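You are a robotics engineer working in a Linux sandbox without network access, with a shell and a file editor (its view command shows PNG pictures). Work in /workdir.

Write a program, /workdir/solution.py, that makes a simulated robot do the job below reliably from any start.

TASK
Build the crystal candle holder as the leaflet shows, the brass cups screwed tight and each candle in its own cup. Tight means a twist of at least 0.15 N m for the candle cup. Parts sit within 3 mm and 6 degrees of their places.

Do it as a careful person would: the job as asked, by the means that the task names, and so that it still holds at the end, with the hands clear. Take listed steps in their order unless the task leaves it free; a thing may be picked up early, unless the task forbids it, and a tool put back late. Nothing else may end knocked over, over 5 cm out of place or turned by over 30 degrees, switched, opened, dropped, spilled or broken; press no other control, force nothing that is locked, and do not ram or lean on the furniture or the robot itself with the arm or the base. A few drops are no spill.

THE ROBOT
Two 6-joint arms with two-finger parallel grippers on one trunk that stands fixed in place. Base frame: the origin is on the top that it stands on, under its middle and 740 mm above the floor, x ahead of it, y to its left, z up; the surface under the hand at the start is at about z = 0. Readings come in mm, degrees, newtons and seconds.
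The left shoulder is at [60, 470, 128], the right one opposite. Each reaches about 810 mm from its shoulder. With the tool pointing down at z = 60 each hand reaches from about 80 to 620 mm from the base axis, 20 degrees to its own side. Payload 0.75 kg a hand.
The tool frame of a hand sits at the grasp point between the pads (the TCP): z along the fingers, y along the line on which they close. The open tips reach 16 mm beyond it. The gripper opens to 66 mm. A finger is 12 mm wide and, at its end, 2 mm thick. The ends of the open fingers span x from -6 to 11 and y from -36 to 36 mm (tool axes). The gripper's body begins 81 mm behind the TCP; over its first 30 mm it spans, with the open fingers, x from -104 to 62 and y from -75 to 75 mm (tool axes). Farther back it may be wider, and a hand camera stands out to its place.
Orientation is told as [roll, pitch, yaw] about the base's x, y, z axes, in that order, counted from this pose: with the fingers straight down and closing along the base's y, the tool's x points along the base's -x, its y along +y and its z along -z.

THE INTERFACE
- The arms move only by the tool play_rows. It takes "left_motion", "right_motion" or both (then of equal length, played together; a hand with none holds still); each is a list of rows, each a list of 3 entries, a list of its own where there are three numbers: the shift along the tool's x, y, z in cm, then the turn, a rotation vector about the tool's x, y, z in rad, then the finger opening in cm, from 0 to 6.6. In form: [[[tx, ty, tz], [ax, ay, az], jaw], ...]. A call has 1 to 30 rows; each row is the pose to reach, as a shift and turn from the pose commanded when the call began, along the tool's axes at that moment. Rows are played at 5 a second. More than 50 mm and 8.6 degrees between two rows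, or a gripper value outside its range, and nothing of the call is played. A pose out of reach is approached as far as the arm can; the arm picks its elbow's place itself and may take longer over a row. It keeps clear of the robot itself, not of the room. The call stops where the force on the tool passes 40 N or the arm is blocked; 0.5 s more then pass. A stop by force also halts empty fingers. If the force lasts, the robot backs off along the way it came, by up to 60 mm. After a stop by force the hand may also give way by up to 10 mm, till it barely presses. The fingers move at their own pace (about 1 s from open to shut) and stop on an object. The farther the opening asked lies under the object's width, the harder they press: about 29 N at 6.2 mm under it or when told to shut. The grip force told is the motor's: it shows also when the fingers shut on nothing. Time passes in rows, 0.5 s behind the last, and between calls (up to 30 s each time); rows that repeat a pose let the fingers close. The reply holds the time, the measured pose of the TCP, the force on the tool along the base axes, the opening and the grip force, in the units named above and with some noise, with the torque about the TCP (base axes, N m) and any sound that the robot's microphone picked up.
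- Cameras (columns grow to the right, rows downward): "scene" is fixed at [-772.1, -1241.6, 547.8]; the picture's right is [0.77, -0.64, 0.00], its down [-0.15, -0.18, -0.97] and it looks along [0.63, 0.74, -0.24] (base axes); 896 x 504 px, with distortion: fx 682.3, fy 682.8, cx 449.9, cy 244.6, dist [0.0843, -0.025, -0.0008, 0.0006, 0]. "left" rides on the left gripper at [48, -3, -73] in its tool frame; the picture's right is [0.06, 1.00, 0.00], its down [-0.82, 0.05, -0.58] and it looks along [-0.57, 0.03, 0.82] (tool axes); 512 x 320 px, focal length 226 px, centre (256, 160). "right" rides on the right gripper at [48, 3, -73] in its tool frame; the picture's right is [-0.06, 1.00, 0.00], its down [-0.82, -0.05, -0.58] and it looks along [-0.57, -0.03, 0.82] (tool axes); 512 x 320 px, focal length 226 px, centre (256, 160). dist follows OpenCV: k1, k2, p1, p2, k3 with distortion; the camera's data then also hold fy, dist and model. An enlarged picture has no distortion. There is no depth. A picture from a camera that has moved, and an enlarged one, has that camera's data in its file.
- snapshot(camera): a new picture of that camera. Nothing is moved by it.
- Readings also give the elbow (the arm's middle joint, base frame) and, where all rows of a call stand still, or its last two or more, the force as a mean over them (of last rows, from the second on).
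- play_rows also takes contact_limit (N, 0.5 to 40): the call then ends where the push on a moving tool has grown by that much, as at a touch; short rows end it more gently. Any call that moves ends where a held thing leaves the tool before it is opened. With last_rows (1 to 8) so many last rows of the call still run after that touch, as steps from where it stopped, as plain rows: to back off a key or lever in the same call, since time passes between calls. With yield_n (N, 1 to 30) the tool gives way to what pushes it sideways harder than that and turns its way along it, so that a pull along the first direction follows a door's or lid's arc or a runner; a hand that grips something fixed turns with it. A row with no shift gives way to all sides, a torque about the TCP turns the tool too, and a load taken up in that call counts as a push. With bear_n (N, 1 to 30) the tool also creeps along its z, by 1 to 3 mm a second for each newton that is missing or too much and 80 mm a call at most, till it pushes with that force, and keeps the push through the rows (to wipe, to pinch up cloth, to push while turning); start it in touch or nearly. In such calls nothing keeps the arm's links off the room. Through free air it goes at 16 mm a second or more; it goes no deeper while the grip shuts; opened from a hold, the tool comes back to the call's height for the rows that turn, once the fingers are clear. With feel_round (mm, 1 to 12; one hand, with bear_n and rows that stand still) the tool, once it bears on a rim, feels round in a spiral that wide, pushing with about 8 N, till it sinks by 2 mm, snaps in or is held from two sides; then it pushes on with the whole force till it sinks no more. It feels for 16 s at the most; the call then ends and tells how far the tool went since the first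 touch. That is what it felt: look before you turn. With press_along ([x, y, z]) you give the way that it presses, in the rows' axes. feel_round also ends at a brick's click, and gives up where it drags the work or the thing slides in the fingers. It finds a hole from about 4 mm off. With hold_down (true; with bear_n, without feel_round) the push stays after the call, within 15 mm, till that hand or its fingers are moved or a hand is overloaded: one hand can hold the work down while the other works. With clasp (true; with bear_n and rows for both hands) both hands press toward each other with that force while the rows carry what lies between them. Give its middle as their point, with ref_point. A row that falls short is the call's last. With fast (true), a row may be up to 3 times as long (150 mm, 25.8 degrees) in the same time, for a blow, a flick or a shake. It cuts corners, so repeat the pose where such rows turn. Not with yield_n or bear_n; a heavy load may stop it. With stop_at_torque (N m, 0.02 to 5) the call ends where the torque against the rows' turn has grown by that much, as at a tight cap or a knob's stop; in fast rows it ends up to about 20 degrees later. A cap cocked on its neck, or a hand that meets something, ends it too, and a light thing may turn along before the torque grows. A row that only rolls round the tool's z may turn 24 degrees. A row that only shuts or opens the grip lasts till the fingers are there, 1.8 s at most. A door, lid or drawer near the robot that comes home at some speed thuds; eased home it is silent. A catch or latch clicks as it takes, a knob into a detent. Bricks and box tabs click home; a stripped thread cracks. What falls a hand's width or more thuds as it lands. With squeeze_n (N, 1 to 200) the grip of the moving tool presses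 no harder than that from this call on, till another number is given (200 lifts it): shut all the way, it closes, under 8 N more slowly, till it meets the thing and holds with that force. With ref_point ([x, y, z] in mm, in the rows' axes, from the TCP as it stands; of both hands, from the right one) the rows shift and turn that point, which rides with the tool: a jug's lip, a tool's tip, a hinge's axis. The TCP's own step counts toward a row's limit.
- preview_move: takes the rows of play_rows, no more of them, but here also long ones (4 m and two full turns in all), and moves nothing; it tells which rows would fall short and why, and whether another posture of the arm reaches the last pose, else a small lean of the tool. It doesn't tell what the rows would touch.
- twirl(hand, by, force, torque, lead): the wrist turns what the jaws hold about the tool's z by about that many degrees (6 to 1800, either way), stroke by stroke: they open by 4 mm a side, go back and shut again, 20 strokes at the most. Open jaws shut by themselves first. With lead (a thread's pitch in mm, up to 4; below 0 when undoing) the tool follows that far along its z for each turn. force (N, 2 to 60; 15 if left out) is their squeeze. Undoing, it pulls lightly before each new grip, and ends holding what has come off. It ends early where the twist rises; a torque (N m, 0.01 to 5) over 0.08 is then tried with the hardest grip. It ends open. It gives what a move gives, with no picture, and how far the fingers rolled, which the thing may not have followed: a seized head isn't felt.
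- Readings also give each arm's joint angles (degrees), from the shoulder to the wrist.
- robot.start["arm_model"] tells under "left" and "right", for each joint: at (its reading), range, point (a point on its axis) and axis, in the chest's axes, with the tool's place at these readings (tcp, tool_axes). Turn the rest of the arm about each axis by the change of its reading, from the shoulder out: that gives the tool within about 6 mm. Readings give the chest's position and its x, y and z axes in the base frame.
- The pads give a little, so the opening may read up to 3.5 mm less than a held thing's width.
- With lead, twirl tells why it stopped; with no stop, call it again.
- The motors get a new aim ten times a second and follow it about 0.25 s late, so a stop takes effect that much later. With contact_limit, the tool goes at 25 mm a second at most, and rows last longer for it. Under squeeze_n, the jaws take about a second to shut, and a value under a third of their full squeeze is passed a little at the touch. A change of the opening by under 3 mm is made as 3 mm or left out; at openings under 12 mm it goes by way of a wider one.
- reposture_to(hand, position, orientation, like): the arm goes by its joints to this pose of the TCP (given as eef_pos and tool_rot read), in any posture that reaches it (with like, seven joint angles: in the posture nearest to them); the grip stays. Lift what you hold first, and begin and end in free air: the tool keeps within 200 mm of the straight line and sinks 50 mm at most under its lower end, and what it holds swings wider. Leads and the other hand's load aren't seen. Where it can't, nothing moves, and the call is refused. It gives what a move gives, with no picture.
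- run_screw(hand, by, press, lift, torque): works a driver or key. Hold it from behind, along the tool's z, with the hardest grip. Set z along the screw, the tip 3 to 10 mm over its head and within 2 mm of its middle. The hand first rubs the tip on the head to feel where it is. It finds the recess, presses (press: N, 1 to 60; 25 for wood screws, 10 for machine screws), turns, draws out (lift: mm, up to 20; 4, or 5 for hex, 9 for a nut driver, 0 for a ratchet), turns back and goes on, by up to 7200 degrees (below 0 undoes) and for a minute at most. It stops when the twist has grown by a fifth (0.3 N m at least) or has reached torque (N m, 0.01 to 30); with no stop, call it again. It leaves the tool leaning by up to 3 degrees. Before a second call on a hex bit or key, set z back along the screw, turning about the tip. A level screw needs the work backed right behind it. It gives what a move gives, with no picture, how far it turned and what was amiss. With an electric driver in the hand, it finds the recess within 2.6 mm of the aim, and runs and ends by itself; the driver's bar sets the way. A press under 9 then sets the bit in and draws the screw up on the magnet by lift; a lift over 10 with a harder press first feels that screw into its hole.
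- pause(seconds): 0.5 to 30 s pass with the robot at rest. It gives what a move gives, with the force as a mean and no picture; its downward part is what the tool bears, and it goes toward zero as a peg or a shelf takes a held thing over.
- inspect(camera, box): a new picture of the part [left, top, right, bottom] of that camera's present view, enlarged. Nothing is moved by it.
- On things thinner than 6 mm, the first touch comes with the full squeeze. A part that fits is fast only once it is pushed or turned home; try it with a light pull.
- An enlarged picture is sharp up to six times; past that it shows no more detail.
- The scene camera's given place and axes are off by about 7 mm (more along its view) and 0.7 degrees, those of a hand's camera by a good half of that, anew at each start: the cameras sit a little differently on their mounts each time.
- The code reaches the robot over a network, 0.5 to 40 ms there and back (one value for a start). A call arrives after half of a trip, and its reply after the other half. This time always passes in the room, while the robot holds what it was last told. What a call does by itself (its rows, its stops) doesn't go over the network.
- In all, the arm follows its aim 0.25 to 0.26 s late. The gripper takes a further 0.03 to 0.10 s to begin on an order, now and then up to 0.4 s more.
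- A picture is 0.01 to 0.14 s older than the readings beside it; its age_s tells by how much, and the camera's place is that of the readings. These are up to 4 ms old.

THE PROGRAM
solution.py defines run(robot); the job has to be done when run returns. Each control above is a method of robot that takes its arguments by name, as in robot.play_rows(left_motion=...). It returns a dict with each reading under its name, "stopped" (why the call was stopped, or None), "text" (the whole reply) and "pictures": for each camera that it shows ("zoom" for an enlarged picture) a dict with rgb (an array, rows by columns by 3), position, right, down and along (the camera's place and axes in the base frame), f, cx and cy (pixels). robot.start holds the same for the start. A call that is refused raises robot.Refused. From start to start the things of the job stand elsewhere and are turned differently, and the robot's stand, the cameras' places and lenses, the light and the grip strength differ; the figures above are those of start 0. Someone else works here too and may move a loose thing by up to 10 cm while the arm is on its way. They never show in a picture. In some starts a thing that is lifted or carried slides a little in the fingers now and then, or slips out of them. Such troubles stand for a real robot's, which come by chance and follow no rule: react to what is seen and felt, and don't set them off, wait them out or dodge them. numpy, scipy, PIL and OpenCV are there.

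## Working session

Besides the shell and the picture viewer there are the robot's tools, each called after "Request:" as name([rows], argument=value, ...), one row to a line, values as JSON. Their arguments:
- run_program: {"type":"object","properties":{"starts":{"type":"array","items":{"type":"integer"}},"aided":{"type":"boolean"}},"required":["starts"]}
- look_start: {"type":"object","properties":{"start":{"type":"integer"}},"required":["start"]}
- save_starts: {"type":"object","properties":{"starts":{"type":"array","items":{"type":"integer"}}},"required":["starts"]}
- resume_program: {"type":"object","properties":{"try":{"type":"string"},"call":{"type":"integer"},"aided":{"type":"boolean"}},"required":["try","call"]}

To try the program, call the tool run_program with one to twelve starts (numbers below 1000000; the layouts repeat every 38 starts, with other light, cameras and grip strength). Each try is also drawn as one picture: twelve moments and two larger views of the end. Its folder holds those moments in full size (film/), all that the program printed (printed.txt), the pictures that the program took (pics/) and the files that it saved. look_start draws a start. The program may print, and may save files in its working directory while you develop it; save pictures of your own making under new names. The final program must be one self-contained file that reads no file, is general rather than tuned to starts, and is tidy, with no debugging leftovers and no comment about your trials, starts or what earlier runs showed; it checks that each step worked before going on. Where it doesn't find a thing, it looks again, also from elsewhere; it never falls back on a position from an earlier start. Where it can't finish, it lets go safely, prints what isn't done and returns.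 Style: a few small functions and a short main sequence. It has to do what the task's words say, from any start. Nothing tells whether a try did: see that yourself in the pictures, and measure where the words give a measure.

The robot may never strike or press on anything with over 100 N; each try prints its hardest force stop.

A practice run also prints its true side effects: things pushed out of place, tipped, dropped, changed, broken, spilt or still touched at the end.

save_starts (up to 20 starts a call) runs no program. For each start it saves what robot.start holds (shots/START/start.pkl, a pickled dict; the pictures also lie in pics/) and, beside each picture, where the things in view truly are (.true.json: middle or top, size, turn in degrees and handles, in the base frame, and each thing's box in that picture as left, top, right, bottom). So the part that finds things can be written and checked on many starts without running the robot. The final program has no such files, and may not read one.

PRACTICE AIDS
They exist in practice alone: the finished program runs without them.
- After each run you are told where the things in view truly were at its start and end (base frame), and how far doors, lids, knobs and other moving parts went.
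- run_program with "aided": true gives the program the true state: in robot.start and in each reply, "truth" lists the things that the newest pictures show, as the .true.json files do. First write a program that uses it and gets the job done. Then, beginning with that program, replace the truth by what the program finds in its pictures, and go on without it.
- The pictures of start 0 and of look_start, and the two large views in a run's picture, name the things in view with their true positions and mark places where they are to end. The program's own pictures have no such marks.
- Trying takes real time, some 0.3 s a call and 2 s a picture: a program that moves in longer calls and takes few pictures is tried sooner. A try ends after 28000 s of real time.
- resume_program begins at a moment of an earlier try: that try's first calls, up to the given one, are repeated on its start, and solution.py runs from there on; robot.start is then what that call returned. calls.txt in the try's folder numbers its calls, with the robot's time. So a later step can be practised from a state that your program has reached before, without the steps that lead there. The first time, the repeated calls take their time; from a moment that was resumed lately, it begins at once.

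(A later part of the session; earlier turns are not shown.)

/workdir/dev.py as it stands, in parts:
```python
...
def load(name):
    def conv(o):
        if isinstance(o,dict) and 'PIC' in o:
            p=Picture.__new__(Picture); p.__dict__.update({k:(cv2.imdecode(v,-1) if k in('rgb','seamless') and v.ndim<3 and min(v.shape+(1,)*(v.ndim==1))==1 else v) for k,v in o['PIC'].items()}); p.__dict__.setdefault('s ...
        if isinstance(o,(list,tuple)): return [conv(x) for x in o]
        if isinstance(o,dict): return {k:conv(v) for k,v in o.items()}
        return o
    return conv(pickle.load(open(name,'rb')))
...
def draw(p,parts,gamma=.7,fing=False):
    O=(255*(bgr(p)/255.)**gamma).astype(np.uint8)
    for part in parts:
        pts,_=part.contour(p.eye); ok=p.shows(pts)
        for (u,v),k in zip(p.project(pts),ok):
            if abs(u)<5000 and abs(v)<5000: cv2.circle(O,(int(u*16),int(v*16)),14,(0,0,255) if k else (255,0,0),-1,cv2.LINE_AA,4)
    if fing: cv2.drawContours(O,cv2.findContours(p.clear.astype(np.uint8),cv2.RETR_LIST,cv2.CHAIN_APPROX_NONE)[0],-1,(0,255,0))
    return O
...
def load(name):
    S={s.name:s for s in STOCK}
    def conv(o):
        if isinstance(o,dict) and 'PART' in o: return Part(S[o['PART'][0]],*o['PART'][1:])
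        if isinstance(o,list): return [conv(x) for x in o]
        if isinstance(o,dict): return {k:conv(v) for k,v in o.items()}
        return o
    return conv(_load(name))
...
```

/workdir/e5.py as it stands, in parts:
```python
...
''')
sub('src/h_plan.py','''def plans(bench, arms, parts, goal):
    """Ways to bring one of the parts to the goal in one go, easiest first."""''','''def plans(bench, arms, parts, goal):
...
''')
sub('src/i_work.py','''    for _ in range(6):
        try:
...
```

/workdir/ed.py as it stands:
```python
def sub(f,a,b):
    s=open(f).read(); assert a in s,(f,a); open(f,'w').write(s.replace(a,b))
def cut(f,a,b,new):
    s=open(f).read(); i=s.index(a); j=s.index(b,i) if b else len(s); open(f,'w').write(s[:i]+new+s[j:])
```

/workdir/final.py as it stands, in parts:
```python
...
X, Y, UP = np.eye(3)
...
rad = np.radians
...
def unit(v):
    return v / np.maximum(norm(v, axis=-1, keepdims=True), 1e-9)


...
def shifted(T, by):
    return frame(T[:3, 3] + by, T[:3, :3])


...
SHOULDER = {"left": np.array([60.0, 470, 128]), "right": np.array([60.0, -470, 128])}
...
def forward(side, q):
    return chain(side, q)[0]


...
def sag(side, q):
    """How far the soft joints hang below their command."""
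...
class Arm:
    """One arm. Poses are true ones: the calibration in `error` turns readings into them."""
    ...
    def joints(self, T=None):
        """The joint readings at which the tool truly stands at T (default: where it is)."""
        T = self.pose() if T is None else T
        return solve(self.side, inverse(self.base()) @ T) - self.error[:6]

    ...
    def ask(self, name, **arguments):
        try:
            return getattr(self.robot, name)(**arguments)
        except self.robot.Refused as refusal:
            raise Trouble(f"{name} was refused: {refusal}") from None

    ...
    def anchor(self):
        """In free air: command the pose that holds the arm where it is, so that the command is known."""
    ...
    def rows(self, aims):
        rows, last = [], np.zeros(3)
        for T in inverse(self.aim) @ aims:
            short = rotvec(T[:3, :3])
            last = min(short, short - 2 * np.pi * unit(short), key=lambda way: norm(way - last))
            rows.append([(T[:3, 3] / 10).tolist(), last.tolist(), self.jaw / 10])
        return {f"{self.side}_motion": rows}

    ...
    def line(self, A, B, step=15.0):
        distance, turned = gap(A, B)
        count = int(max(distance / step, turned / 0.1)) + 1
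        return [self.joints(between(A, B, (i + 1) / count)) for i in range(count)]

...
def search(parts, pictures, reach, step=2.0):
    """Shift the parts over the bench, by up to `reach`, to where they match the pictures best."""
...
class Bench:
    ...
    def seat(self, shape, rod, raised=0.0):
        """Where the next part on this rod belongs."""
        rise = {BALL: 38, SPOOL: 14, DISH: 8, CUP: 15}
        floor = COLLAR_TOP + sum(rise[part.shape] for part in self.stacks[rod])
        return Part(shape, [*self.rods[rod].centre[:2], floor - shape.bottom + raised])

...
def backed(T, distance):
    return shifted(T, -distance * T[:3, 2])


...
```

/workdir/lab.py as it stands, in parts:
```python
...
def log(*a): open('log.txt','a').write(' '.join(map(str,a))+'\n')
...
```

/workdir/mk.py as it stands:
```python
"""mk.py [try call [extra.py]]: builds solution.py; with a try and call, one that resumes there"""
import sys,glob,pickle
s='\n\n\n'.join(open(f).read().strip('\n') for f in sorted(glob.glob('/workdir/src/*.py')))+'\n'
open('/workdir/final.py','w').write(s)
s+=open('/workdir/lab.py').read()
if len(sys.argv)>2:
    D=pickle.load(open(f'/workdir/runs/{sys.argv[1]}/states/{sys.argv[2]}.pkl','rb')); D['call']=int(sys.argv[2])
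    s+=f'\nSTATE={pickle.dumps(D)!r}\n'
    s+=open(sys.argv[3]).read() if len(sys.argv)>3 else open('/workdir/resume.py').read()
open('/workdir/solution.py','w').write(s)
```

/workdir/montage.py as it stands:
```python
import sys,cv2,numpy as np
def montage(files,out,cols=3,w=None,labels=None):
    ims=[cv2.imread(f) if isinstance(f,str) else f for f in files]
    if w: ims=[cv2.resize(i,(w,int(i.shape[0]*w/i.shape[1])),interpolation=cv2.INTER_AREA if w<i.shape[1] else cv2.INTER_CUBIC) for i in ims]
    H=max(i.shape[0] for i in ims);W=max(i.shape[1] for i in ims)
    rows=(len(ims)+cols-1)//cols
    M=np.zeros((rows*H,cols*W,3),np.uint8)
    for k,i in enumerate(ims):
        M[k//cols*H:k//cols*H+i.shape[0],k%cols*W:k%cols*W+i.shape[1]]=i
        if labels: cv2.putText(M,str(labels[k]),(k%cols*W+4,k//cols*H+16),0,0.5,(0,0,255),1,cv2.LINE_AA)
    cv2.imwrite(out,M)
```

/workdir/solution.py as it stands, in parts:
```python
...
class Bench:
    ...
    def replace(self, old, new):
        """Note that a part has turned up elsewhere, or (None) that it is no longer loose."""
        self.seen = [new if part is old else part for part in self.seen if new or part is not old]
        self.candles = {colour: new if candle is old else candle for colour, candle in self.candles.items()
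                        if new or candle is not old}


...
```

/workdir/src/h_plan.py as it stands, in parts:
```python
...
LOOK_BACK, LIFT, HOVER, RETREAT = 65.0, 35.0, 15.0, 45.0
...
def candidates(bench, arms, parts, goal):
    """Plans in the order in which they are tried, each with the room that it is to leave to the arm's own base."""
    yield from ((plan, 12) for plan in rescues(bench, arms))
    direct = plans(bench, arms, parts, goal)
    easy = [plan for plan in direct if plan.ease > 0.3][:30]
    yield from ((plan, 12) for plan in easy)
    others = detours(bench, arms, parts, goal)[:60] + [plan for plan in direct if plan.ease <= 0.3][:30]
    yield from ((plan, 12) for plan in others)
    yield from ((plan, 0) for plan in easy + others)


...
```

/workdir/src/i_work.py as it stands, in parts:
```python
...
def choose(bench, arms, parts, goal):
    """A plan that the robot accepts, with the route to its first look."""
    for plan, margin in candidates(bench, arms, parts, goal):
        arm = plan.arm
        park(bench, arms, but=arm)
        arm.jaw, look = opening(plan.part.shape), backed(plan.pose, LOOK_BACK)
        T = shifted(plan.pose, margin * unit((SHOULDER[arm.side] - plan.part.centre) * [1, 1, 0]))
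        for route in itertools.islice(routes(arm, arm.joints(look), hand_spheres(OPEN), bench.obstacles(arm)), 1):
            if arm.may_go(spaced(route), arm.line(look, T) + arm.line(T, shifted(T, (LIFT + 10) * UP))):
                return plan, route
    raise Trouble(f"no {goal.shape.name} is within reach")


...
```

View /workdir/runs/039_start257/film.png

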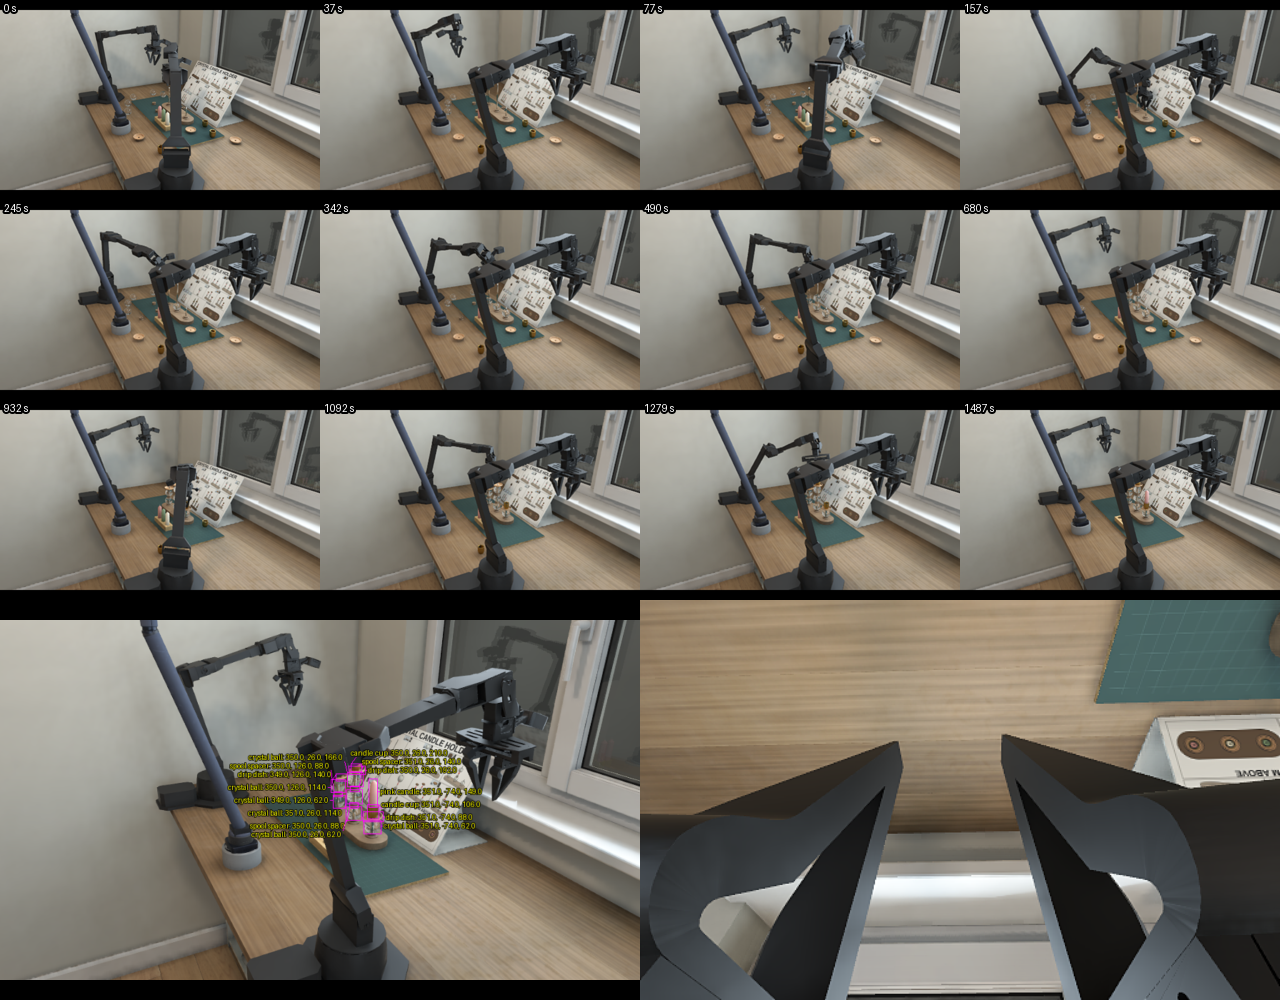

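```bash
cd /workdir && ls runs/039_start257/pics | wc -l; ls runs/039_start257/pics | tail -3; ls runs/039_start257/looks | tail -3; echo; grep -v '^  stock\|^          err' runs/039_start245/log.txt | grep -B12 -A1 '!! put\|!! take' | cut -c1-215 | head -48
```

```text
870
959_zoom.png
964_zoom.json
964_zoom.png
1032_locate.pkl
1039_hand.pkl
1053_seat.pkl

  locate ball [327.6 292.8  28.1] ax [0. 0. 1.] s 0.49 moved [-0.26  0.39  0.02]
    #194 t186 l play_rows  r3 p[309.7 290.3  53.9] q[ -54.   -7.  144.   53.   38. -105.] F[ 0.3 -0.9  1.5] M[ 0.02 -0.03  0.02] w59.1 
  locate ball [327.6 292.7  28.2] ax [0. 0. 1.] s 0.50 moved [ 0.02 -0.07  0.17]
    #196 t188 l play_rows  r4 p[323.3 295.1  32.5] q[ -51.   -3.  144.   59.   33. -109.] F[-1.7  1.9  0.4] M[ 0.04  0.   -0.02] w59.1 
    #197 t188 l play_rows  r1 p[324.5 293.8  32.9] q[ -51.   -2.  144.   60.   33. -110.] F[-1.5  1.6  1.3] M[0.03 0.02 0.03] w59.1 
    #198 t189 l play_rows  r1 p[323.3 293.1  31.9] q[ -51.   -2.  143.   59.   33. -109.] F[-1.8  2.8  0.4] M[-0.05 -0.04 -0.01] w59.1 
    #199 t190 l play_rows  r1 p[324.3 291.9  33.6] q[ -51.   -2.  143.   59.   33. -110.] F[ 0.5  0.5 -1.7] M[-0.03  0.02 -0.03] w59.1 
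    #200 t191 l play_rows {'squeeze_n': 200} r1 p[324.  291.8  33.7] q[ -51.   -2.  143.   59.   33. -110.] F[0.2 0.3 0.3] M[0.02 0.05 0.06] w42.2 
    #201 t193 l play_rows  r4 p[323.2 292.1  66.3] q[-51.  -8. 141.  49.  38. -98.] F[-0.9  0.7 -3.9] M[-0.06 -0.01 -0.04] w42.2 
    #203 t195 l play_rows  r9 p[356.8 164.6 196.6] q[-58.  -3. 107.  32.  56. -67.] F[ 1.5 -3.   1. ] M[ 0.08  0.04 -0.01] w0.0 ['stopped in row 6 (left hand): the held thing left the tool; the commanded pose is now
    #204 t196 l pause {'seconds': 0.5} r0 p[356.7 165.  196.2] q[-58.  -3. 107.  32.  56. -67.] F[ 1.3 -1.2  0.2] M[-0.07  0.03 -0.03] w0.0 
    #205 t197 l reposture_to  r0 p[356.4 164.8 196.1] q[-58.  -3. 107.  32.  56. -67.] F[-0.3  0.3 -1. ] M[ 0.02 -0.03  0.04] w0.0 
  !! put: the left arm was stopped: stopped in row 6 (left hand): the held thing left the tool; the commanded pose is now the measured one
RECOVER
--
    #611 t631 l play_rows  r9 p[349.7  22.9 153.4] q[-62.  31.  61.  12.  81. 114.] F[ 3.4 -5.3  1.6] M[ 0.01  0.05 -0.07] w24.4 
    #612 t632 l play_rows  r1 p[350.2  23.1 153.3] q[-62.  30.  61.  12.  81. 114.] F[ 2.  -5.1  0.8] M[ 0.07  0.06 -0.04] w40.3 
    #613 t634 l play_rows  r6 p[338.   23.8 194.5] q[-63.  30.  55.  13.  89. 114.] F[-0.8 -0.9 -2. ] M[-0.05  0.03  0.01] w40.3 
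  seat spool [350.6  23.1 140. ] ax [0.04 0.02 1.  ] s 0.45 off [-1.45 -0.23  0.55]
STEP ball tall call 614 real 831
    #615 t635 l pause {'seconds': 0.5} r0 p[338.1  23.7 195. ] q[-63.  30.  55.  13.  89. 114.] F[ 0.1  0.8 -1.7] M[-0.1   0.02  0.01] w40.3 
    #616 t636 l reposture_to  r0 p[338.5  23.9 195.4] q[-63.  30.  55.  13.  89. 114.] F[-0.7  0.5 -1.2] M[-0.01  0.03  0.02] w40.3 
    #617 t637 r pause {'seconds': 0.5} r0 p[ 343.7 -472.8  319. ] q[  0. -16.  90.   0. 100.   0.] F[0.3 0.3 0. ] M[-0.04  0.03  0.02] w39.9 
    #618 t638 r reposture_to  r0 p[ 343.7 -472.8  319. ] q[  0. -16.  90.   0. 100.   0.] F[-0.4  0.  -1. ] M[ 0.01 -0.06  0.02] w39.9 
  plan 0.91 left ball [203.3 415.   22.4] ax [-0.78  0.62  0.04] s 0.14 slant 125 -> [352.   23.3 165.5]
    #620 t647 l play_rows  r23 p[236.9 387.1  80.2] q[-30.   3. 126.   4.  88.   4.] F[ 2.5 -1.9 -0.6] M[ 0.04  0.05 -0.04] w59.4 
  !! locate: 
  !! take: 
  plan 0.95 left ball [203.2 418.4  18.9] ax [0. 0. 1.] s 0.30 slant 15 -> [352.   23.3 165.5]
--
    #708 t774 r play_rows  r2 p[333.4 119.5 175.2] q[ 78.  45.  49. -55.  67.  82.] F[0.1 2.3 0.7] M[-0.03  0.01 -0.03] w51.2 
    #709 t775 r play_rows  r1 p[332.8 119.5 173.9] q[ 78.  45.  49. -54.  67.  82.] F[-0.6 -2.8  0. ] M[ 0.06 -0.03 -0.01] w51.2 
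    #710 t775 r play_rows  r1 p[332.8 119.5 173.8] q[ 78.  45.  49. -54.  67.  82.] F[-0.4 -3.  -0.7] M[ 0.04 -0.01 -0.02] w51.2 
    #711 t776 r play_rows  r1 p[333.1 118.1 173.1] q[ 78.  45.  49. -54.  67.  82.] F[-2.1 -5.3  0.2] M[ 0.01  0.08 -0.03] w51.2 
    #712 t777 r play_rows  r1 p[333.  119.6 173.5] q[ 78.  45.  49. -54.  67.  82.] F[-0.3 -2.8  1.3] M[-0.06  0.07 -0.03] w51.2 
    #713 t778 r play_rows  r2 p[333.3 120.1 171.8] q[ 78.  45.  49. -55.  66.  83.] F[0.5 2.6 1.1] M[-0.08  0.05  0.  ] w51.2 
    #714 t779 r play_rows  r3 p[333.6 118.7 168.3] q[ 78.  46.  50. -55.  67.  83.] F[-1.9 -7.7  0.4] M[0.09 0.   0.02] w51.2 
    #715 t780 r play_rows  r3 p[334.1 119.4 168.5] q[ 78.  46.  50. -55.  66.  83.] F[-1.1 -3.2  2.8] M[-0.05 -0.03  0.  ] w51.2 
FEEL
    #716 t797 r play_rows {'bear_n': 4, 'feel_round': 5, 'press_along': [0.8342445981640623, -0.05880748707991714, 0.5482496054694683]} r1 p[328.8 133.5 162.6] q[ 78.  46.  52. -57.  61.  83.] F[-2.1 11.7  6.9] M[-0
    #717 t798 r pause {'seconds': 0.5} r0 p[328.8 133.2 162.5] q[ 78.  46.  52. -57.  61.  83.] F[-4.   8.4  7.9] M[-0.1  -0.15  0.1 ] w51.2 
    #718 t799 r reposture_to  r0 p[328.5 132.6 163. ] q[ 78.  45.  52. -57.  62.  83.] F[-0.4 -5.2 -2.5] M[ 0.04 -0.01  0.02] w51.2 
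  !! put: the dish does not go on
RECOVER
```

```bash
cd /workdir && grep -v '^  stock\|^          err' runs/039_start245/log.txt | grep -n 'STEP candle' ; grep -v '^  stock\|^          err' runs/039_start245/log.txt | awk '/STEP candle/{f=1} f' | grep -B16 -A1 -m1 'RECOVER' | cut -c1-200; echo; echo 231; grep -v '^  stock\|^          err' runs/039_start231/log.txt | grep -B18 -A1 'does not go on' | cut -c1-260
```

```text
860:STEP candle short call 1245 real 2101
896:STEP candle medium call 1282 real 2149
922:STEP candle tall call 1309 real 2188
  locate candle [ 221.7 -101.5   59.2] ax [0. 0. 1.] s 0.39 moved [-0.52 -0.2  -0.61]
    #1319 t1589 l play_rows  r4 p[ 223.8 -100.    85.3] q[-66.  45.  51. -25.  75.  70.] F[ 0.9 -1.3  2.1] M[0.07 0.02 0.03] w34.6 
    #1320 t1590 l play_rows {'squeeze_n': 200} r1 p[223.  -98.6  83.4] q[-66.  45.  51. -25.  75.  70.] F[-1.9  4.7  0.2] M[-0.02 -0.03  0.01] w18.8 
    #1321 t1592 l play_rows  r5 p[222.6 -98.9 112.1] q[-66.  45.  46. -25.  81.  68.] F[-0.3  2.4 -2.7] M[-0.06  0.03 -0.01] w18.8 
    #1323 t1596 l play_rows  r19 p[348.2  24.5 317. ] q[-61.  24.  42.  11.  91. -31.] F[ 0.3 -0.3  1. ] M[ 0.05  0.05 -0.01] w18.8 
  in hand candle [ 7.6  0.2 26.8] ax [-0.42 -0.02 -0.91] s 0.43 moved [0.07 0.18 3.65] [-0.67 -0.39  0.31] world candle [352.2  22.2 289.5] ax [-0.02 -0.    1.  ] s 0.43
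    #1325 t1598 l play_rows  r3 p[348.7  23.6 304.9] q[-61.  23.  46.  10.  89. -32.] F[ 4.1 -7.8  4.8] M[ 0.07 -0.06 -0.03] w18.8 
    #1326 t1598 l play_rows  r1 p[348.   24.9 305.4] q[-61.  23.  46.  10.  89. -32.] F[ 1.5 -2.2 -0.1] M[-0.05 -0.05 -0.06] w18.8 
    #1327 t1600 l play_rows  r2 p[348.9  25.2 302.6] q[-61.  22.  48.  10.  88. -32.] F[ 3.2 -7.5  3.5] M[ 0.03 -0.02 -0.06] w18.8 
    #1328 t1600 l play_rows  r2 p[348.5  25.8 298.8] q[-61.  22.  49.  10.  87. -32.] F[ 4.  -7.   4.1] M[ 0.08 -0.04 -0.02] w18.8 
    #1329 t1601 l play_rows  r2 p[349.   25.1 295.7] q[-61.  22.  50.  10.  86. -32.] F[ 3.4 -6.4  3.9] M[ 0.08  0.03 -0.04] w18.8 
    #1330 t1602 l play_rows  r2 p[348.8  25.5 294.1] q[-61.  21.  52.  10.  85. -33.] F[ 2.9 -5.3  2.9] M[-0.06 -0.12 -0.02] w18.8 
    #1331 t1604 l play_rows  r3 p[349.3  25.2 278.2] q[-61.  20.  57.  10.  81. -34.] F[ 3.7 -6.9  2.9] M[ 0.02 -0.02 -0.03] w18.8 
    #1332 t1604 l play_rows  r1 p[349.7  26.  278.1] q[-61.  20.  57.  10.  81. -34.] F[ 3.9 -5.4  3.2] M[-0.01 -0.01 -0.08] w34.6 
    #1333 t1606 l play_rows  r5 p[332.2  37.3 315.1] q[-62.  18.  51.  10.  88. -34.] F[ 0.2  0.3 -2.6] M[-0.06 -0.03  0.01] w34.6 
  seat candle [352.9  21.9 250.8] ax [0.01 0.01 1.  ] s 0.24 off [ 0.99 -1.14 -1.71]
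RECOVER
    #1335 t1607 l pause {'seconds': 0.5} r0 p[332.2  37.5 315.9] q[-62.  18.  51.  10.  88. -34.] F[ 0.3  0.8 -2.5] M[-0.05  0.01  0.03] w34.6 

231
    #979 t1330 l play_rows  r5 p[123.2  -8.7 116.7] q[ -78.   11.  103.  -19.   39. -148.] F[ 0.1  0.5 -3.2] M[ 0.02 -0.08 -0.02] w18.5 
    #981 t1336 l play_rows  r30 p[211.6 -39.5 253.5] q[-79.  23.  56.  14.  82.  44.] F[-1.4  7.  -3.2] M[-0.07  0.06  0.03] w18.5 
    #982 t1340 l play_rows  r14 p[252.1 -73.3 213.2] q[-79.  37.  42.  25.  86. 117.] F[ 0.  -1.3  1.9] M[ 0.05 -0.01  0.01] w18.5 
  in hand candle [-12.4  -0.1  21.6] ax [ 0.55 -0.02 -0.84] s 0.62 moved [-0.94 -0.15 -0.67] [-0.64 -2.89 -0.35] world candle [252.4 -73.3 188.3] ax [0.05 0.01 1.  ] s 0.62
    #984 t1341 l play_rows  r4 p[252.  -73.5 196.4] q[-80.  37.  47.  29.  83. 114.] F[ 2.4 -9.1  2.1] M[-0.01  0.    0.  ] w18.5 
    #985 t1342 l play_rows  r1 p[250.8 -71.6 200.2] q[-80.  37.  46.  29.  84. 114.] F[-0.2  6.9 -2.6] M[-0.07  0.08  0.02] w18.5 
    #986 t1343 l play_rows  r1 p[251.  -74.  201.2] q[-80.  37.  46.  29.  84. 114.] F[ 0.6 -1.3  0.9] M[0.02 0.05 0.09] w18.5 
    #987 t1344 l play_rows  r3 p[250.7 -74.4 195.1] q[-80.  37.  47.  29.  83. 114.] F[ 1.4 -8.9  2.1] M[ 0.06 -0.03  0.02] w18.5 
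    #988 t1345 l play_rows  r1 p[250.7 -74.2 194.9] q[-80.  37.  48.  29.  83. 114.] F[ 1.1 -7.9  1.5] M[-0.01  0.01 -0.03] w18.5 
    #989 t1346 l play_rows  r1 p[250.7 -74.2 194. ] q[-80.  37.  48.  29.  83. 114.] F[ 1.3 -9.2  1.5] M[ 0.06 -0.04  0.01] w18.5 
    #990 t1346 l play_rows  r1 p[250.8 -73.7 194.1] q[-80.  37.  48.  29.  83. 113.] F[ 1.2 -5.6 -0.7] M[-0.01 -0.02 -0.03] w18.5 
    #991 t1347 l play_rows  r2 p[251.2 -73.8 194.2] q[-80.  37.  48.  29.  82. 113.] F[ 1.2 -5.5  0.7] M[ 0.02  0.04 -0.03] w18.5 
    #992 t1348 l play_rows  r3 p[251.4 -74.5 192.4] q[-80.  36.  49.  29.  82. 113.] F[ 0.8 -8.5  4.7] M[0.06 0.08 0.  ] w18.5 
    #993 t1350 l play_rows  r4 p[251.7 -73.9 192.2] q[-80.  36.  50.  29.  81. 112.] F[-0.4 -2.1  2.5] M[-0.15 -0.01 -0.03] w18.5 
FEEL
    #994 t1367 l play_rows {'bear_n': 4, 'feel_round': 5, 'press_along': [-0.5411940029566573, -0.034349611348073565, 0.8401959029678648]} r1 p[242.  -71.2 188.9] q[-82.  34.  54.  30.  78. 110.] F[-0.4 -6.5  6.3] M[-0.05 -0.08  0.07] w18.5 ['the left tool wen
    #995 t1368 l pause {'seconds': 0.5} r0 p[241.2 -70.4 187.6] q[-82.  34.  54.  30.  78. 110.] F[ 0.  -4.6  1.4] M[-0.02 -0.01  0.09] w18.5 
    #996 t1368 l reposture_to  r0 p[241.1 -70.5 187.4] q[-82.  34.  54.  30.  78. 110.] F[ 0.  -2.1  1.1] M[0.15 0.1  0.02] w18.5 
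  !! put: the candle does not go on
RECOVER
```

```bash
cd /workdir && cat > fs.py <<'EOF'
import glob,re,sys,numpy as np,collections
C=collections.Counter(); offs=collections.defaultdict(list)
for f in sorted(g for r in sys.argv[1:] for g in glob.glob(f'runs/{r}_*/log.txt')):
    L=open(f).read().split('\n'); plan=None
    for i,l in enumerate(L):
        if l.startswith('STEP'): step=l.split()[1:3]
        if l.startswith('  plan'): plan=l; C[step[0],'plans']+=1
        if l=='FEEL':
            ok=not any('does not go on' in x for x in L[i:i+6]); C[step[0],'feel',ok]+=1
            h=[x for x in L[max(0,i-40):i] if x.startswith('  in hand')][-1]
            before=[x for x in L[i-3:i] if ' p[' in x][-1]
            p=lambda x:np.array(re.search(r' p\[([^\]]*)\]',x).group(1).split(),float)
            m=re.search(r"\['(.*)",L[i+1])
            print(f[5:17],*step,plan.split()[2][0],'sl',re.search(r'slant (\d+)',plan).group(1),'OK ' if ok else 'BAD',(p(L[i+1])-p(before)).round(1),re.search(r's 0\.\d+ moved \[[^\]]*\]',h).group(0),m and m.group(1)[9:100])
        m=re.match(r'  seat (\w+) .* s (0\.\d+) off \[([^\]]*)\]',l)
        if m and float(m.group(2))>.3 and L[i-1].startswith('    '): offs[m.group(1)].append(np.hypot(*np.array(m.group(3).split(),float)[:2]))
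print(sorted(C.items(),key=str)); print({k:np.percentile(v,[50,90,99]).round(1).tolist() for k,v in offs.items()})
EOF
python fs.py 035 036 037 038 039
```

```text
035_start157 cup medium l sl 15 OK  [-0.7  0.3 -3.6] s 0.44 moved [ 0.2   0.28 -0.94] tool went since the first touch: [-0.5, 0.3, -3.7]', 'stopped in row 1 (left hand): it sank
035_start158 spool tall l sl 15 OK  [ -1.7  -0.3 -68.4] s 0.49 moved [0.02 0.22 0.51] tool went since the first touch: [-1.2, 0.7, -0.8]']
035_start158 cup medium l sl 15 OK  [-1.1  1.4 -4. ] s 0.46 moved [-0.3   0.21  0.61] tool went since the first touch: [-1.1, 1.5, -4.1]', 'stopped in row 1 (left hand): it sank
035_start158 candle medium l sl 15 OK  [ -0.1   1.6 -18.6] s 0.40 moved [-0.24 -0.15  0.35] tool went since the first touch: [-0.1, 1.6, -18.8]', 'stopped in row 1 (left hand): it san
035_start159 ball tall l sl 45 OK  [ -2.3  -1.  -56.4] s 0.33 moved [-0.2   0.03 -0.21] tool went since the first touch: [-2.3, -0.9, -56.4]', 'stopped in row 1 (left hand): it sa
035_start159 cup tall r sl 25 OK  [ 0.1  0.  -3. ] s 0.47 moved [-1.09  0.26 -0.83]  tool went since the first touch: [0.1, -0.5, 0.1]']
036_start199 ball medium l sl 35 OK  [ -1.1   1.6 -84.5] s 0.38 moved [-0.12  0.17 -1.37] None
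036_start199 ball short l sl 35 OK  [ -0.9   1.  -39.1] s 0.36 moved [ 0.62  0.47 -0.7 ] tool went since the first touch: [-0.8, 1.1, -39.1]', 'stopped in row 1 (left hand): it san
036_start199 spool medium l sl 15 OK  [ -1.2   1.2 -68.4] s 0.52 moved [0.23 0.13 0.48] tool went since the first touch: [-1.2, 1.0, -68.2]', 'stopped in row 1 (left hand): it san
036_start199 spool tall l sl 15 OK  [  0.3   0.1 -65.3] s 0.47 moved [-0.9   0.13 -0.39] tool went since the first touch: [0.1, 0.2, -59.5]', 'stopped in row 1 (left hand): it sank
036_start199 cup short r sl 15 OK  [-0.3 -0.4 -4.1] s 0.50 moved [-1.22 -0.03 -0.34]  tool went since the first touch: [-0.3, -0.4, -4.2]', 'stopped in row 1 (right hand): it s
036_start205 cup medium l sl 35 OK  [ 1.6  3.2 -5.7] s 0.45 moved [0.34 0.46 1.02] tool went since the first touch: [1.6, 2.9, -5.5]', 'stopped in row 1 (left hand): it sank 
036_start205 candle tall l sl 25 OK  [  2.6   0.2 -18.7] s 0.46 moved [0.8  0.53 0.81] tool went since the first touch: [2.5, 0.1, -18.9]', 'stopped in row 1 (left hand): it sank
036_start206 ball short l sl 25 OK  [ -0.7   0.3 -52.6] s 0.39 moved [ 1.22  0.25 -0.29] tool went since the first touch: [-0.6, 0.3, -52.6]', 'stopped in row 1 (left hand): it san
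036_start208 cup tall r sl 45 BAD [ 0.2  0.2 -0.6] s 0.41 moved [-2.1  -0.21 -1.06]  tool went since the first touch: [0.2, 0.2, -0.4]']
036_start210 ball tall l sl 15 OK  [  0.2   0.3 -52.6] s 0.38 moved [-0.57  0.08 -0.64] tool went since the first touch: [-0.8, -0.3, -1.1]']
037_start211 cup medium r sl 55 OK  [ 0.4  2.5 -5.6] s 0.51 moved [-1.1  -0.17 -0.94]  tool went since the first touch: [0.0, 0.5, -0.3]']
037_start215 ball medium l sl 15 OK  [  0.8  -0.2 -17.3] s 0.36 moved [-1.33 -0.53  1.21] tool went since the first touch: [0.8, -0.4, -17.1]', 'stopped in row 1 (left hand): it san
037_start216 spool tall r sl 35 OK  [ -1.1  -1.7 -66.8] s 0.50 moved [-0.64 -0.03 -0.32]  tool went since the first touch: [-0.8, -1.6, -66.8]']
037_start216 cup short r sl 15 OK  [-0.5 -0.2 -3.9] s 0.46 moved [-1.16 -0.15 -0.21]  tool went since the first touch: [-0.2, -0.1, -1.5]']
037_start217 ball tall l sl 15 BAD [ 9.6 -1.2 -5.6] s 0.39 moved [ 1.55  0.11 -0.07] tool went since the first touch: [9.6, -1.1, -5.7]', 'stopped in row 1 (left hand): it sank
037_start217 ball tall l sl 15 BAD [ 8.8  1.4 -5.5] s 0.43 moved [ 1.06 -0.02 -2.18] tool went since the first touch: [9.0, 1.1, -5.4]', 'stopped in row 1 (left hand): it sank 
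037_start218 cup medium l sl 45 OK  [-0.7  0.2 -4.3] s 0.46 moved [1.2  0.09 4.13] tool went since the first touch: [-0.5, 0.3, -4.1]', 'stopped in row 1 (left hand): it sank
038_start222 ball tall l sl 55 OK  [  1.8   1.6 -20.4] s 0.31 moved [-2.8   0.03  1.05] tool went since the first touch: [1.8, 1.5, -20.7]', 'stopped in row 1 (left hand): it sank
038_start223 ball medium l sl 15 OK  [ -2.3  -0.3 -52.4] s 0.36 moved [ 0.11  0.   -0.  ] tool went since the first touch: [-2.2, -0.4, -52.5]', 'stopped in row 1 (left hand): it sa
038_start223 dish tall r sl 45 OK  [  0.2  -0.9 -12.3] s 0.43 moved [-0.14 -0.28  0.  ]  tool went since the first touch: [-0.4, -1.8, -0.2]']
038_start223 candle tall l sl 25 OK  [ -5.8  -0.2 -16.8] s 0.45 moved [-1.03 -0.44  2.9 ] tool went since the first touch: [-4.4, -0.1, -0.3]']
038_start224 cup short r sl 15 OK  [-0.9  0.7 -4.5] s 0.46 moved [-0.5   0.16  0.17]  tool went since the first touch: [-0.4, 0.3, -0.9]']
038_start224 cup tall r sl 45 OK  [-0.1  1.5 -5.1] s 0.43 moved [-0.56  0.62  0.79]  tool went since the first touch: [0.0, 0.3, -0.2]']
038_start225 spool tall l sl 15 OK  [ -0.1   0.2 -67. ] s 0.43 moved [-0.32  0.05  0.48] tool went since the first touch: [-0.2, 0.1, -66.9]', 'stopped in row 1 (left hand): it san
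038_start225 ball tall l sl 15 OK  [ -1.1  -0.9 -55.9] s 0.39 moved [ 0.32  0.06 -0.14] tool went since the first touch: [-1.0, -0.6, -1.3]']
038_start225 dish short r sl 15 OK  [ -1.1  -0.7 -14.4] s 0.62 moved [ 0.1 -0.1 -0.5]  tool went since the first touch: [-0.9, -1.0, -0.9]']
039_start226 ball medium l sl 35 OK  [ -2.7   3.3 -73.5] s 0.38 moved [-0.39  0.39 -0.52] tool went since the first touch: [-2.8, 3.4, -73.4]']
039_start226 spool tall l sl 35 OK  [ -0.3   2.1 -84. ] s 0.57 moved [ 0.73  0.26 -0.56] None
039_start226 spool medium l sl 15 OK  [ -0.4   0.1 -66.1] s 0.55 moved [ 0.98  0.26 -0.73] tool went since the first touch: [-0.5, 0.0, -66.6]', 'stopped in row 1 (left hand): it san
039_start226 ball tall l sl 35 OK  [ -1.1   0.9 -65.9] s 0.35 moved [-0.74  0.25  1.27] tool went since the first touch: [-1.0, 0.8, -65.9]']
039_start226 dish tall r sl 45 OK  [ -0.5  -0.7 -12.6] s 0.45 moved [-0.57  0.02 -1.03]  tool went since the first touch: [-0.5, -0.7, -7.8]', 'stopped in row 1 (right hand): it s
039_start226 cup medium l sl 45 OK  [ 0.1  0.9 -4.1] s 0.52 moved [-0.69  0.19 -0.9 ] tool went since the first touch: [-0.1, 0.9, -4.0]', 'stopped in row 1 (left hand): it sank
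039_start226 cup tall r sl 45 OK  [ 0.3 -0.6 -4.9] s 0.41 moved [-0.62 -0.06  0.49]  tool went since the first touch: [-0.1, -0.5, -4.4]', 'stopped in row 1 (right hand): it s
039_start227 cup short r sl 8 OK  [-1.5 -1.5 -5.3] s 0.46 moved [ 0.03 -0.04 -0.61]  tool went since the first touch: [-1.7, -1.5, -5.2]', 'stopped in row 1 (right hand): it s
039_start227 candle short r sl 8 OK  [ -0.6  -0.8 -17. ] s 0.39 moved [ 0.32 -0.12 -0.26]  tool went since the first touch: [-0.7, -0.9, -17.2]', 'stopped in row 1 (right hand): it 
039_start229 ball medium l sl 35 OK  [ -0.4   3.9 -86.2] s 0.38 moved [ 0.21  0.33 -0.15] tool went since the first touch: [-0.3, 3.6, -86.2]']
039_start229 candle tall l sl 25 OK  [  1.5   2.4 -19.4] s 0.47 moved [-0.18  0.34  3.06] tool went since the first touch: [0.5, 2.2, -1.0]']
039_start231 candle short l sl 30 BAD [-9.7  2.7 -3.3] s 0.62 moved [-0.94 -0.15 -0.67] tool went since the first touch: [-9.5, 2.7, -3.3]']
039_start245 spool tall r sl 35 OK  [  0.3   0.2 -78.5] s 0.49 moved [-0.97 -0.4   0.05] None
039_start245 dish medium r sl 55 BAD [-5.3 14.1 -5.9] s 0.53 moved [-5.18 -0.82 11.07]  tool went since the first touch: [-5.9, 13.3, -5.9]']
[(('ball', 'feel', False), 2), (('ball', 'feel', True), 12), (('ball', 'plans'), 224), (('candle', 'feel', False), 1), (('candle', 'feel', True), 5), (('candle', 'plans'), 82), (('cup', 'feel', False), 1), (('cup', 'feel', True), 13), (('cup', 'plans'), 101), (('dish', 'feel', False), 1), (('dish', 'feel', True), 3), (('dish', 'plans'), 91), (('spool', 'feel', True), 8), (('spool', 'plans'), 98)]
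{'ball': [0.7, 1.3, 1.8], 'spool': [0.6, 1.2, 1.9], 'dish': [0.7, 1.0, 1.4], 'cup': [0.7, 1.3, 2.2], 'candle': [1.1, 1.8, 2.7]}
```

```bash
cd /workdir && ls runs/039_start257/pics/*.png | sed 's/.*\///' | sort -n | tail -2; cat > t8.py <<'EOF'
from dev import *
ims=[]
for f in sorted(glob.glob('runs/039_start257/looks/*seat.pkl'))[-3:]+[sorted(glob.glob('runs/039_start245/looks/*seat.pkl'))[-1]]:
    D=load(f); ims.append(cv2.resize(draw(D['pics'][-1],[D['out']]),(560,350)))
cv2.imwrite('v/m.png',np.vstack([np.hstack(ims[:2]),np.hstack(ims[2:])]))
EOF
python t8.py
```

```text
1294_zoom.png
1295_zoom.png
```

View /workdir/v/m.png

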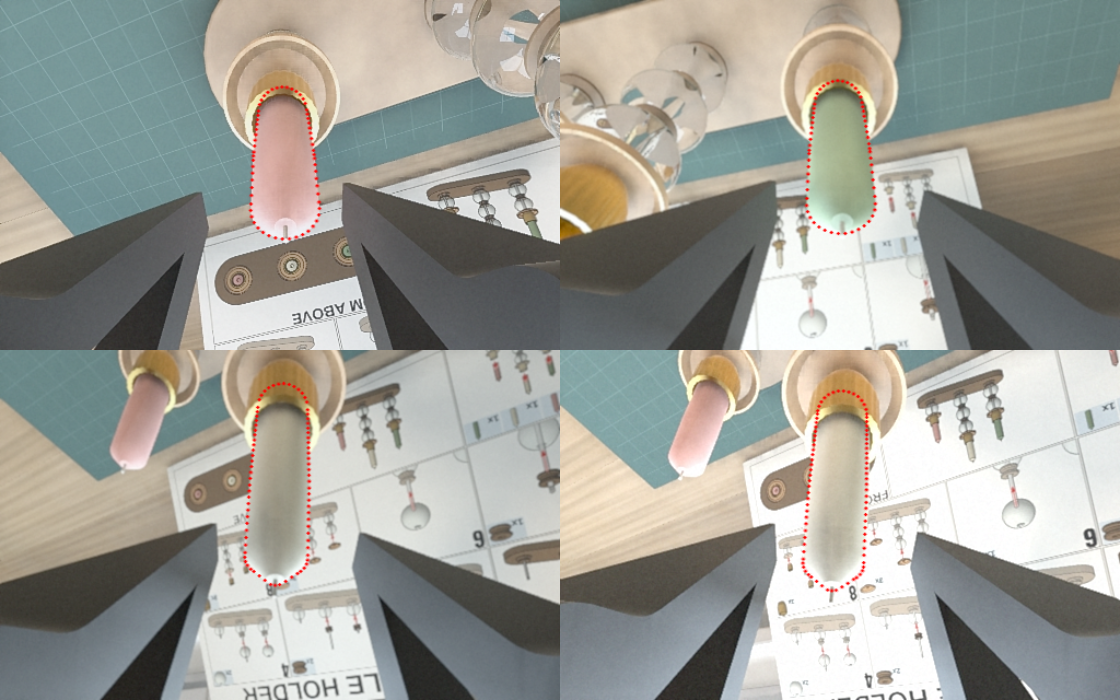

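```bash
cd /workdir && cp solution.py /tmp/sol_039.py && python - <<'EOF'
s=open('final.py').read()+'''
def run(robot):
    for side,q in (("right",[41,-7,149,34,65,-146]),("left",[24,-12,151,-31,55,134])):
        arm=Arm(robot,side); arm.anchor(); arm.jaw=44. if side=="right" else 59.
        T=forward(side,rad(q)); inward=unit((SHOULDER[side]-T[:3,3])*[1,1,0]); sideways=np.cross(UP,inward)
        look=backed(T,65)
        for name,d in dict(none=0*UP,inward=inward,outward=-inward,down=-UP,up=UP,left=sideways,right=-sideways).items():
            out=[]
            for m in (4,8,16):
                G=shifted(T,m*d); way=[arm.joints(look)]+arm.line(look,G)
                aims=[forward(side,w-sag(side,w)) for w in way]
                t=arm.ask("preview_move",**arm.rows(aims))["text"]
                out.append("ok" if "every row" in t else t.split("short by ")[-1][:7])
            print(side,name,out)
'''
open('solution.py','w').write(s)
EOF
head -20 runs/039_start227/calls.txt | cut -c1-100
```

```text
1 1.0 s pause
2 1.8 s reposture_to
3 2.5 s play_rows
4 3.2 s play_rows
5 4.7 s play_rows
6 5.8 s pause
7 6.5 s reposture_to
8 7.2 s play_rows
9 8.9 s play_rows
10 9.8 s play_rows
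11 14.4 s play_rows
12 15.4 s pause
13 15.4 s inspect
14 15.4 s inspect
15 15.5 s inspect
16 15.5 s inspect
17 15.5 s inspect
18 15.5 s inspect
19 17.9 s play_rows
20 18.9 s pause
```

Request:
resume_program(try="039_start227", call=12)

```text
start 227: the program ran to its end; ended at 19 s after 46 calls; force stops 0; side effects: none; picture: runs/040_start227/film.png
truly, at the start (base frame, mm): crystal ball middle [272.0, 423.0, 19.0], turned 54.0 degrees; spool spacer middle [273.0, 7.0, 16.0], turned -153.0 degrees; crystal ball middle [245.0, 190.0, 28.0], turned -5.0 degrees; drip dish middle [214.0, -243.0, 16.0], turned 119.0 degrees; green candle middle [220.0, -57.0, 59.0], turned -90.0 degrees; crystal ball middle [177.0, 126.0, 28.0], turned -8.0 degrees; spool spacer middle [530.0, 270.0, 7.0], turned 115.0 degrees; crystal ball middle [558.0, 333.0, 19.0], turned 107.0 degrees; spool spacer middle [378.0, 394.0, 7.0], turned 5.0 degrees; crystal ball middle [77.0, 202.0, 19.0], turned -57.0 degrees; drip dish middle [124.0, -108.0, 7.0], turned 14.0 degrees; cream candle middle [220.0, -102.0, 59.0], turned -90.0 degrees; crystal ball middle [352.0, 289.0, 28.0], turned -77.0 degrees; drip dish middle [476.0, -246.0, 7.0], turned -175.0 degrees; pink candle middle [220.0, -12.0, 59.0], turned -90.0 degrees; candle cup middle [132.0, -273.0, 17.0], turned 173.0 degrees
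truly, at the end (base frame, mm): crystal ball middle [272.0, 423.0, 19.0], turned 54.0 degrees; spool spacer middle [273.0, 7.0, 16.0], turned -153.0 degrees; crystal ball middle [245.0, 190.0, 28.0], turned -5.0 degrees; drip dish middle [214.0, -243.0, 16.0], turned 119.0 degrees; green candle middle [220.0, -57.0, 59.0], turned -90.0 degrees; crystal ball middle [177.0, 126.0, 28.0], turned -8.0 degrees; spool spacer middle [530.0, 270.0, 7.0], turned 115.0 degrees; crystal ball middle [558.0, 333.0, 19.0], turned 107.0 degrees; spool spacer middle [378.0, 394.0, 7.0], turned 5.0 degrees; crystal ball middle [77.0, 202.0, 19.0], turned -57.0 degrees; drip dish middle [124.0, -108.0, 7.0], turned 14.0 degrees; cream candle middle [220.0, -102.0, 59.0], turned -90.0 degrees; crystal ball middle [352.0, 289.0, 28.0], turned -77.0 degrees; drip dish middle [476.0, -246.0, 7.0], turned -175.0 degrees; pink candle middle [220.0, -12.0, 59.0], turned -90.0 degrees; candle cup middle [132.0, -273.0, 17.0], turned 173.0 degrees
right none ['ok', 'ok', 'ok']
right inward ['ok', 'ok', '8.0 mm ']
right outward ['ok', 'ok', 'ok']
right down ['ok', '4.0 mm ', '11.0 mm']
right up ['ok', 'ok', 'ok']
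right left ['ok', 'ok', 'ok']
right right ['ok', 'ok', 'ok']
left none ['250.0 m', '250.0 m', '250.0 m']
left inward ['250.0 m', '250.0 m', '250.0 m']
left outward ['250.0 m', '250.0 m', '250.0 m']
left down ['250.0 m', '250.0 m', '250.0 m']
left up ['250.0 m', '250.0 m', '250.0 m']
left left ['250.0 m', '250.0 m', '250.0 m']
left right ['250.0 m', '250.0 m', '250.0 m']
```

```bash
cd /workdir && python - <<'EOF'
from ed import *
sub('src/i_work.py','margin * unit((SHOULDER[arm.side] - plan.part.centre) * [1, 1, 0]))','margin * (unit((SHOULDER[arm.side] - plan.part.centre) * [1, 1, 0]) - UP))')
sub('src/i_work.py','shifted(T, (LIFT + 10) * UP)','shifted(T, (LIFT + 10 + margin) * UP)')
s=open('src/h_plan.py').read().replace('(plan, 12)','(plan, 10)'); open('src/h_plan.py','w').write(s)
EOF
python mk.py; python -c "import solution"; diff /tmp/sol_039.py solution.py | grep '^>'
```

```text
>     yield from ((plan, 10) for plan in rescues(bench, arms))
>     yield from ((plan, 10) for plan in easy)
>     yield from ((plan, 10) for plan in others)
>         T = shifted(plan.pose, margin * (unit((SHOULDER[arm.side] - plan.part.centre) * [1, 1, 0]) - UP))
>             if arm.may_go(spaced(route), arm.line(look, T) + arm.line(T, shifted(T, (LIFT + 10 + margin) * UP))):
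```

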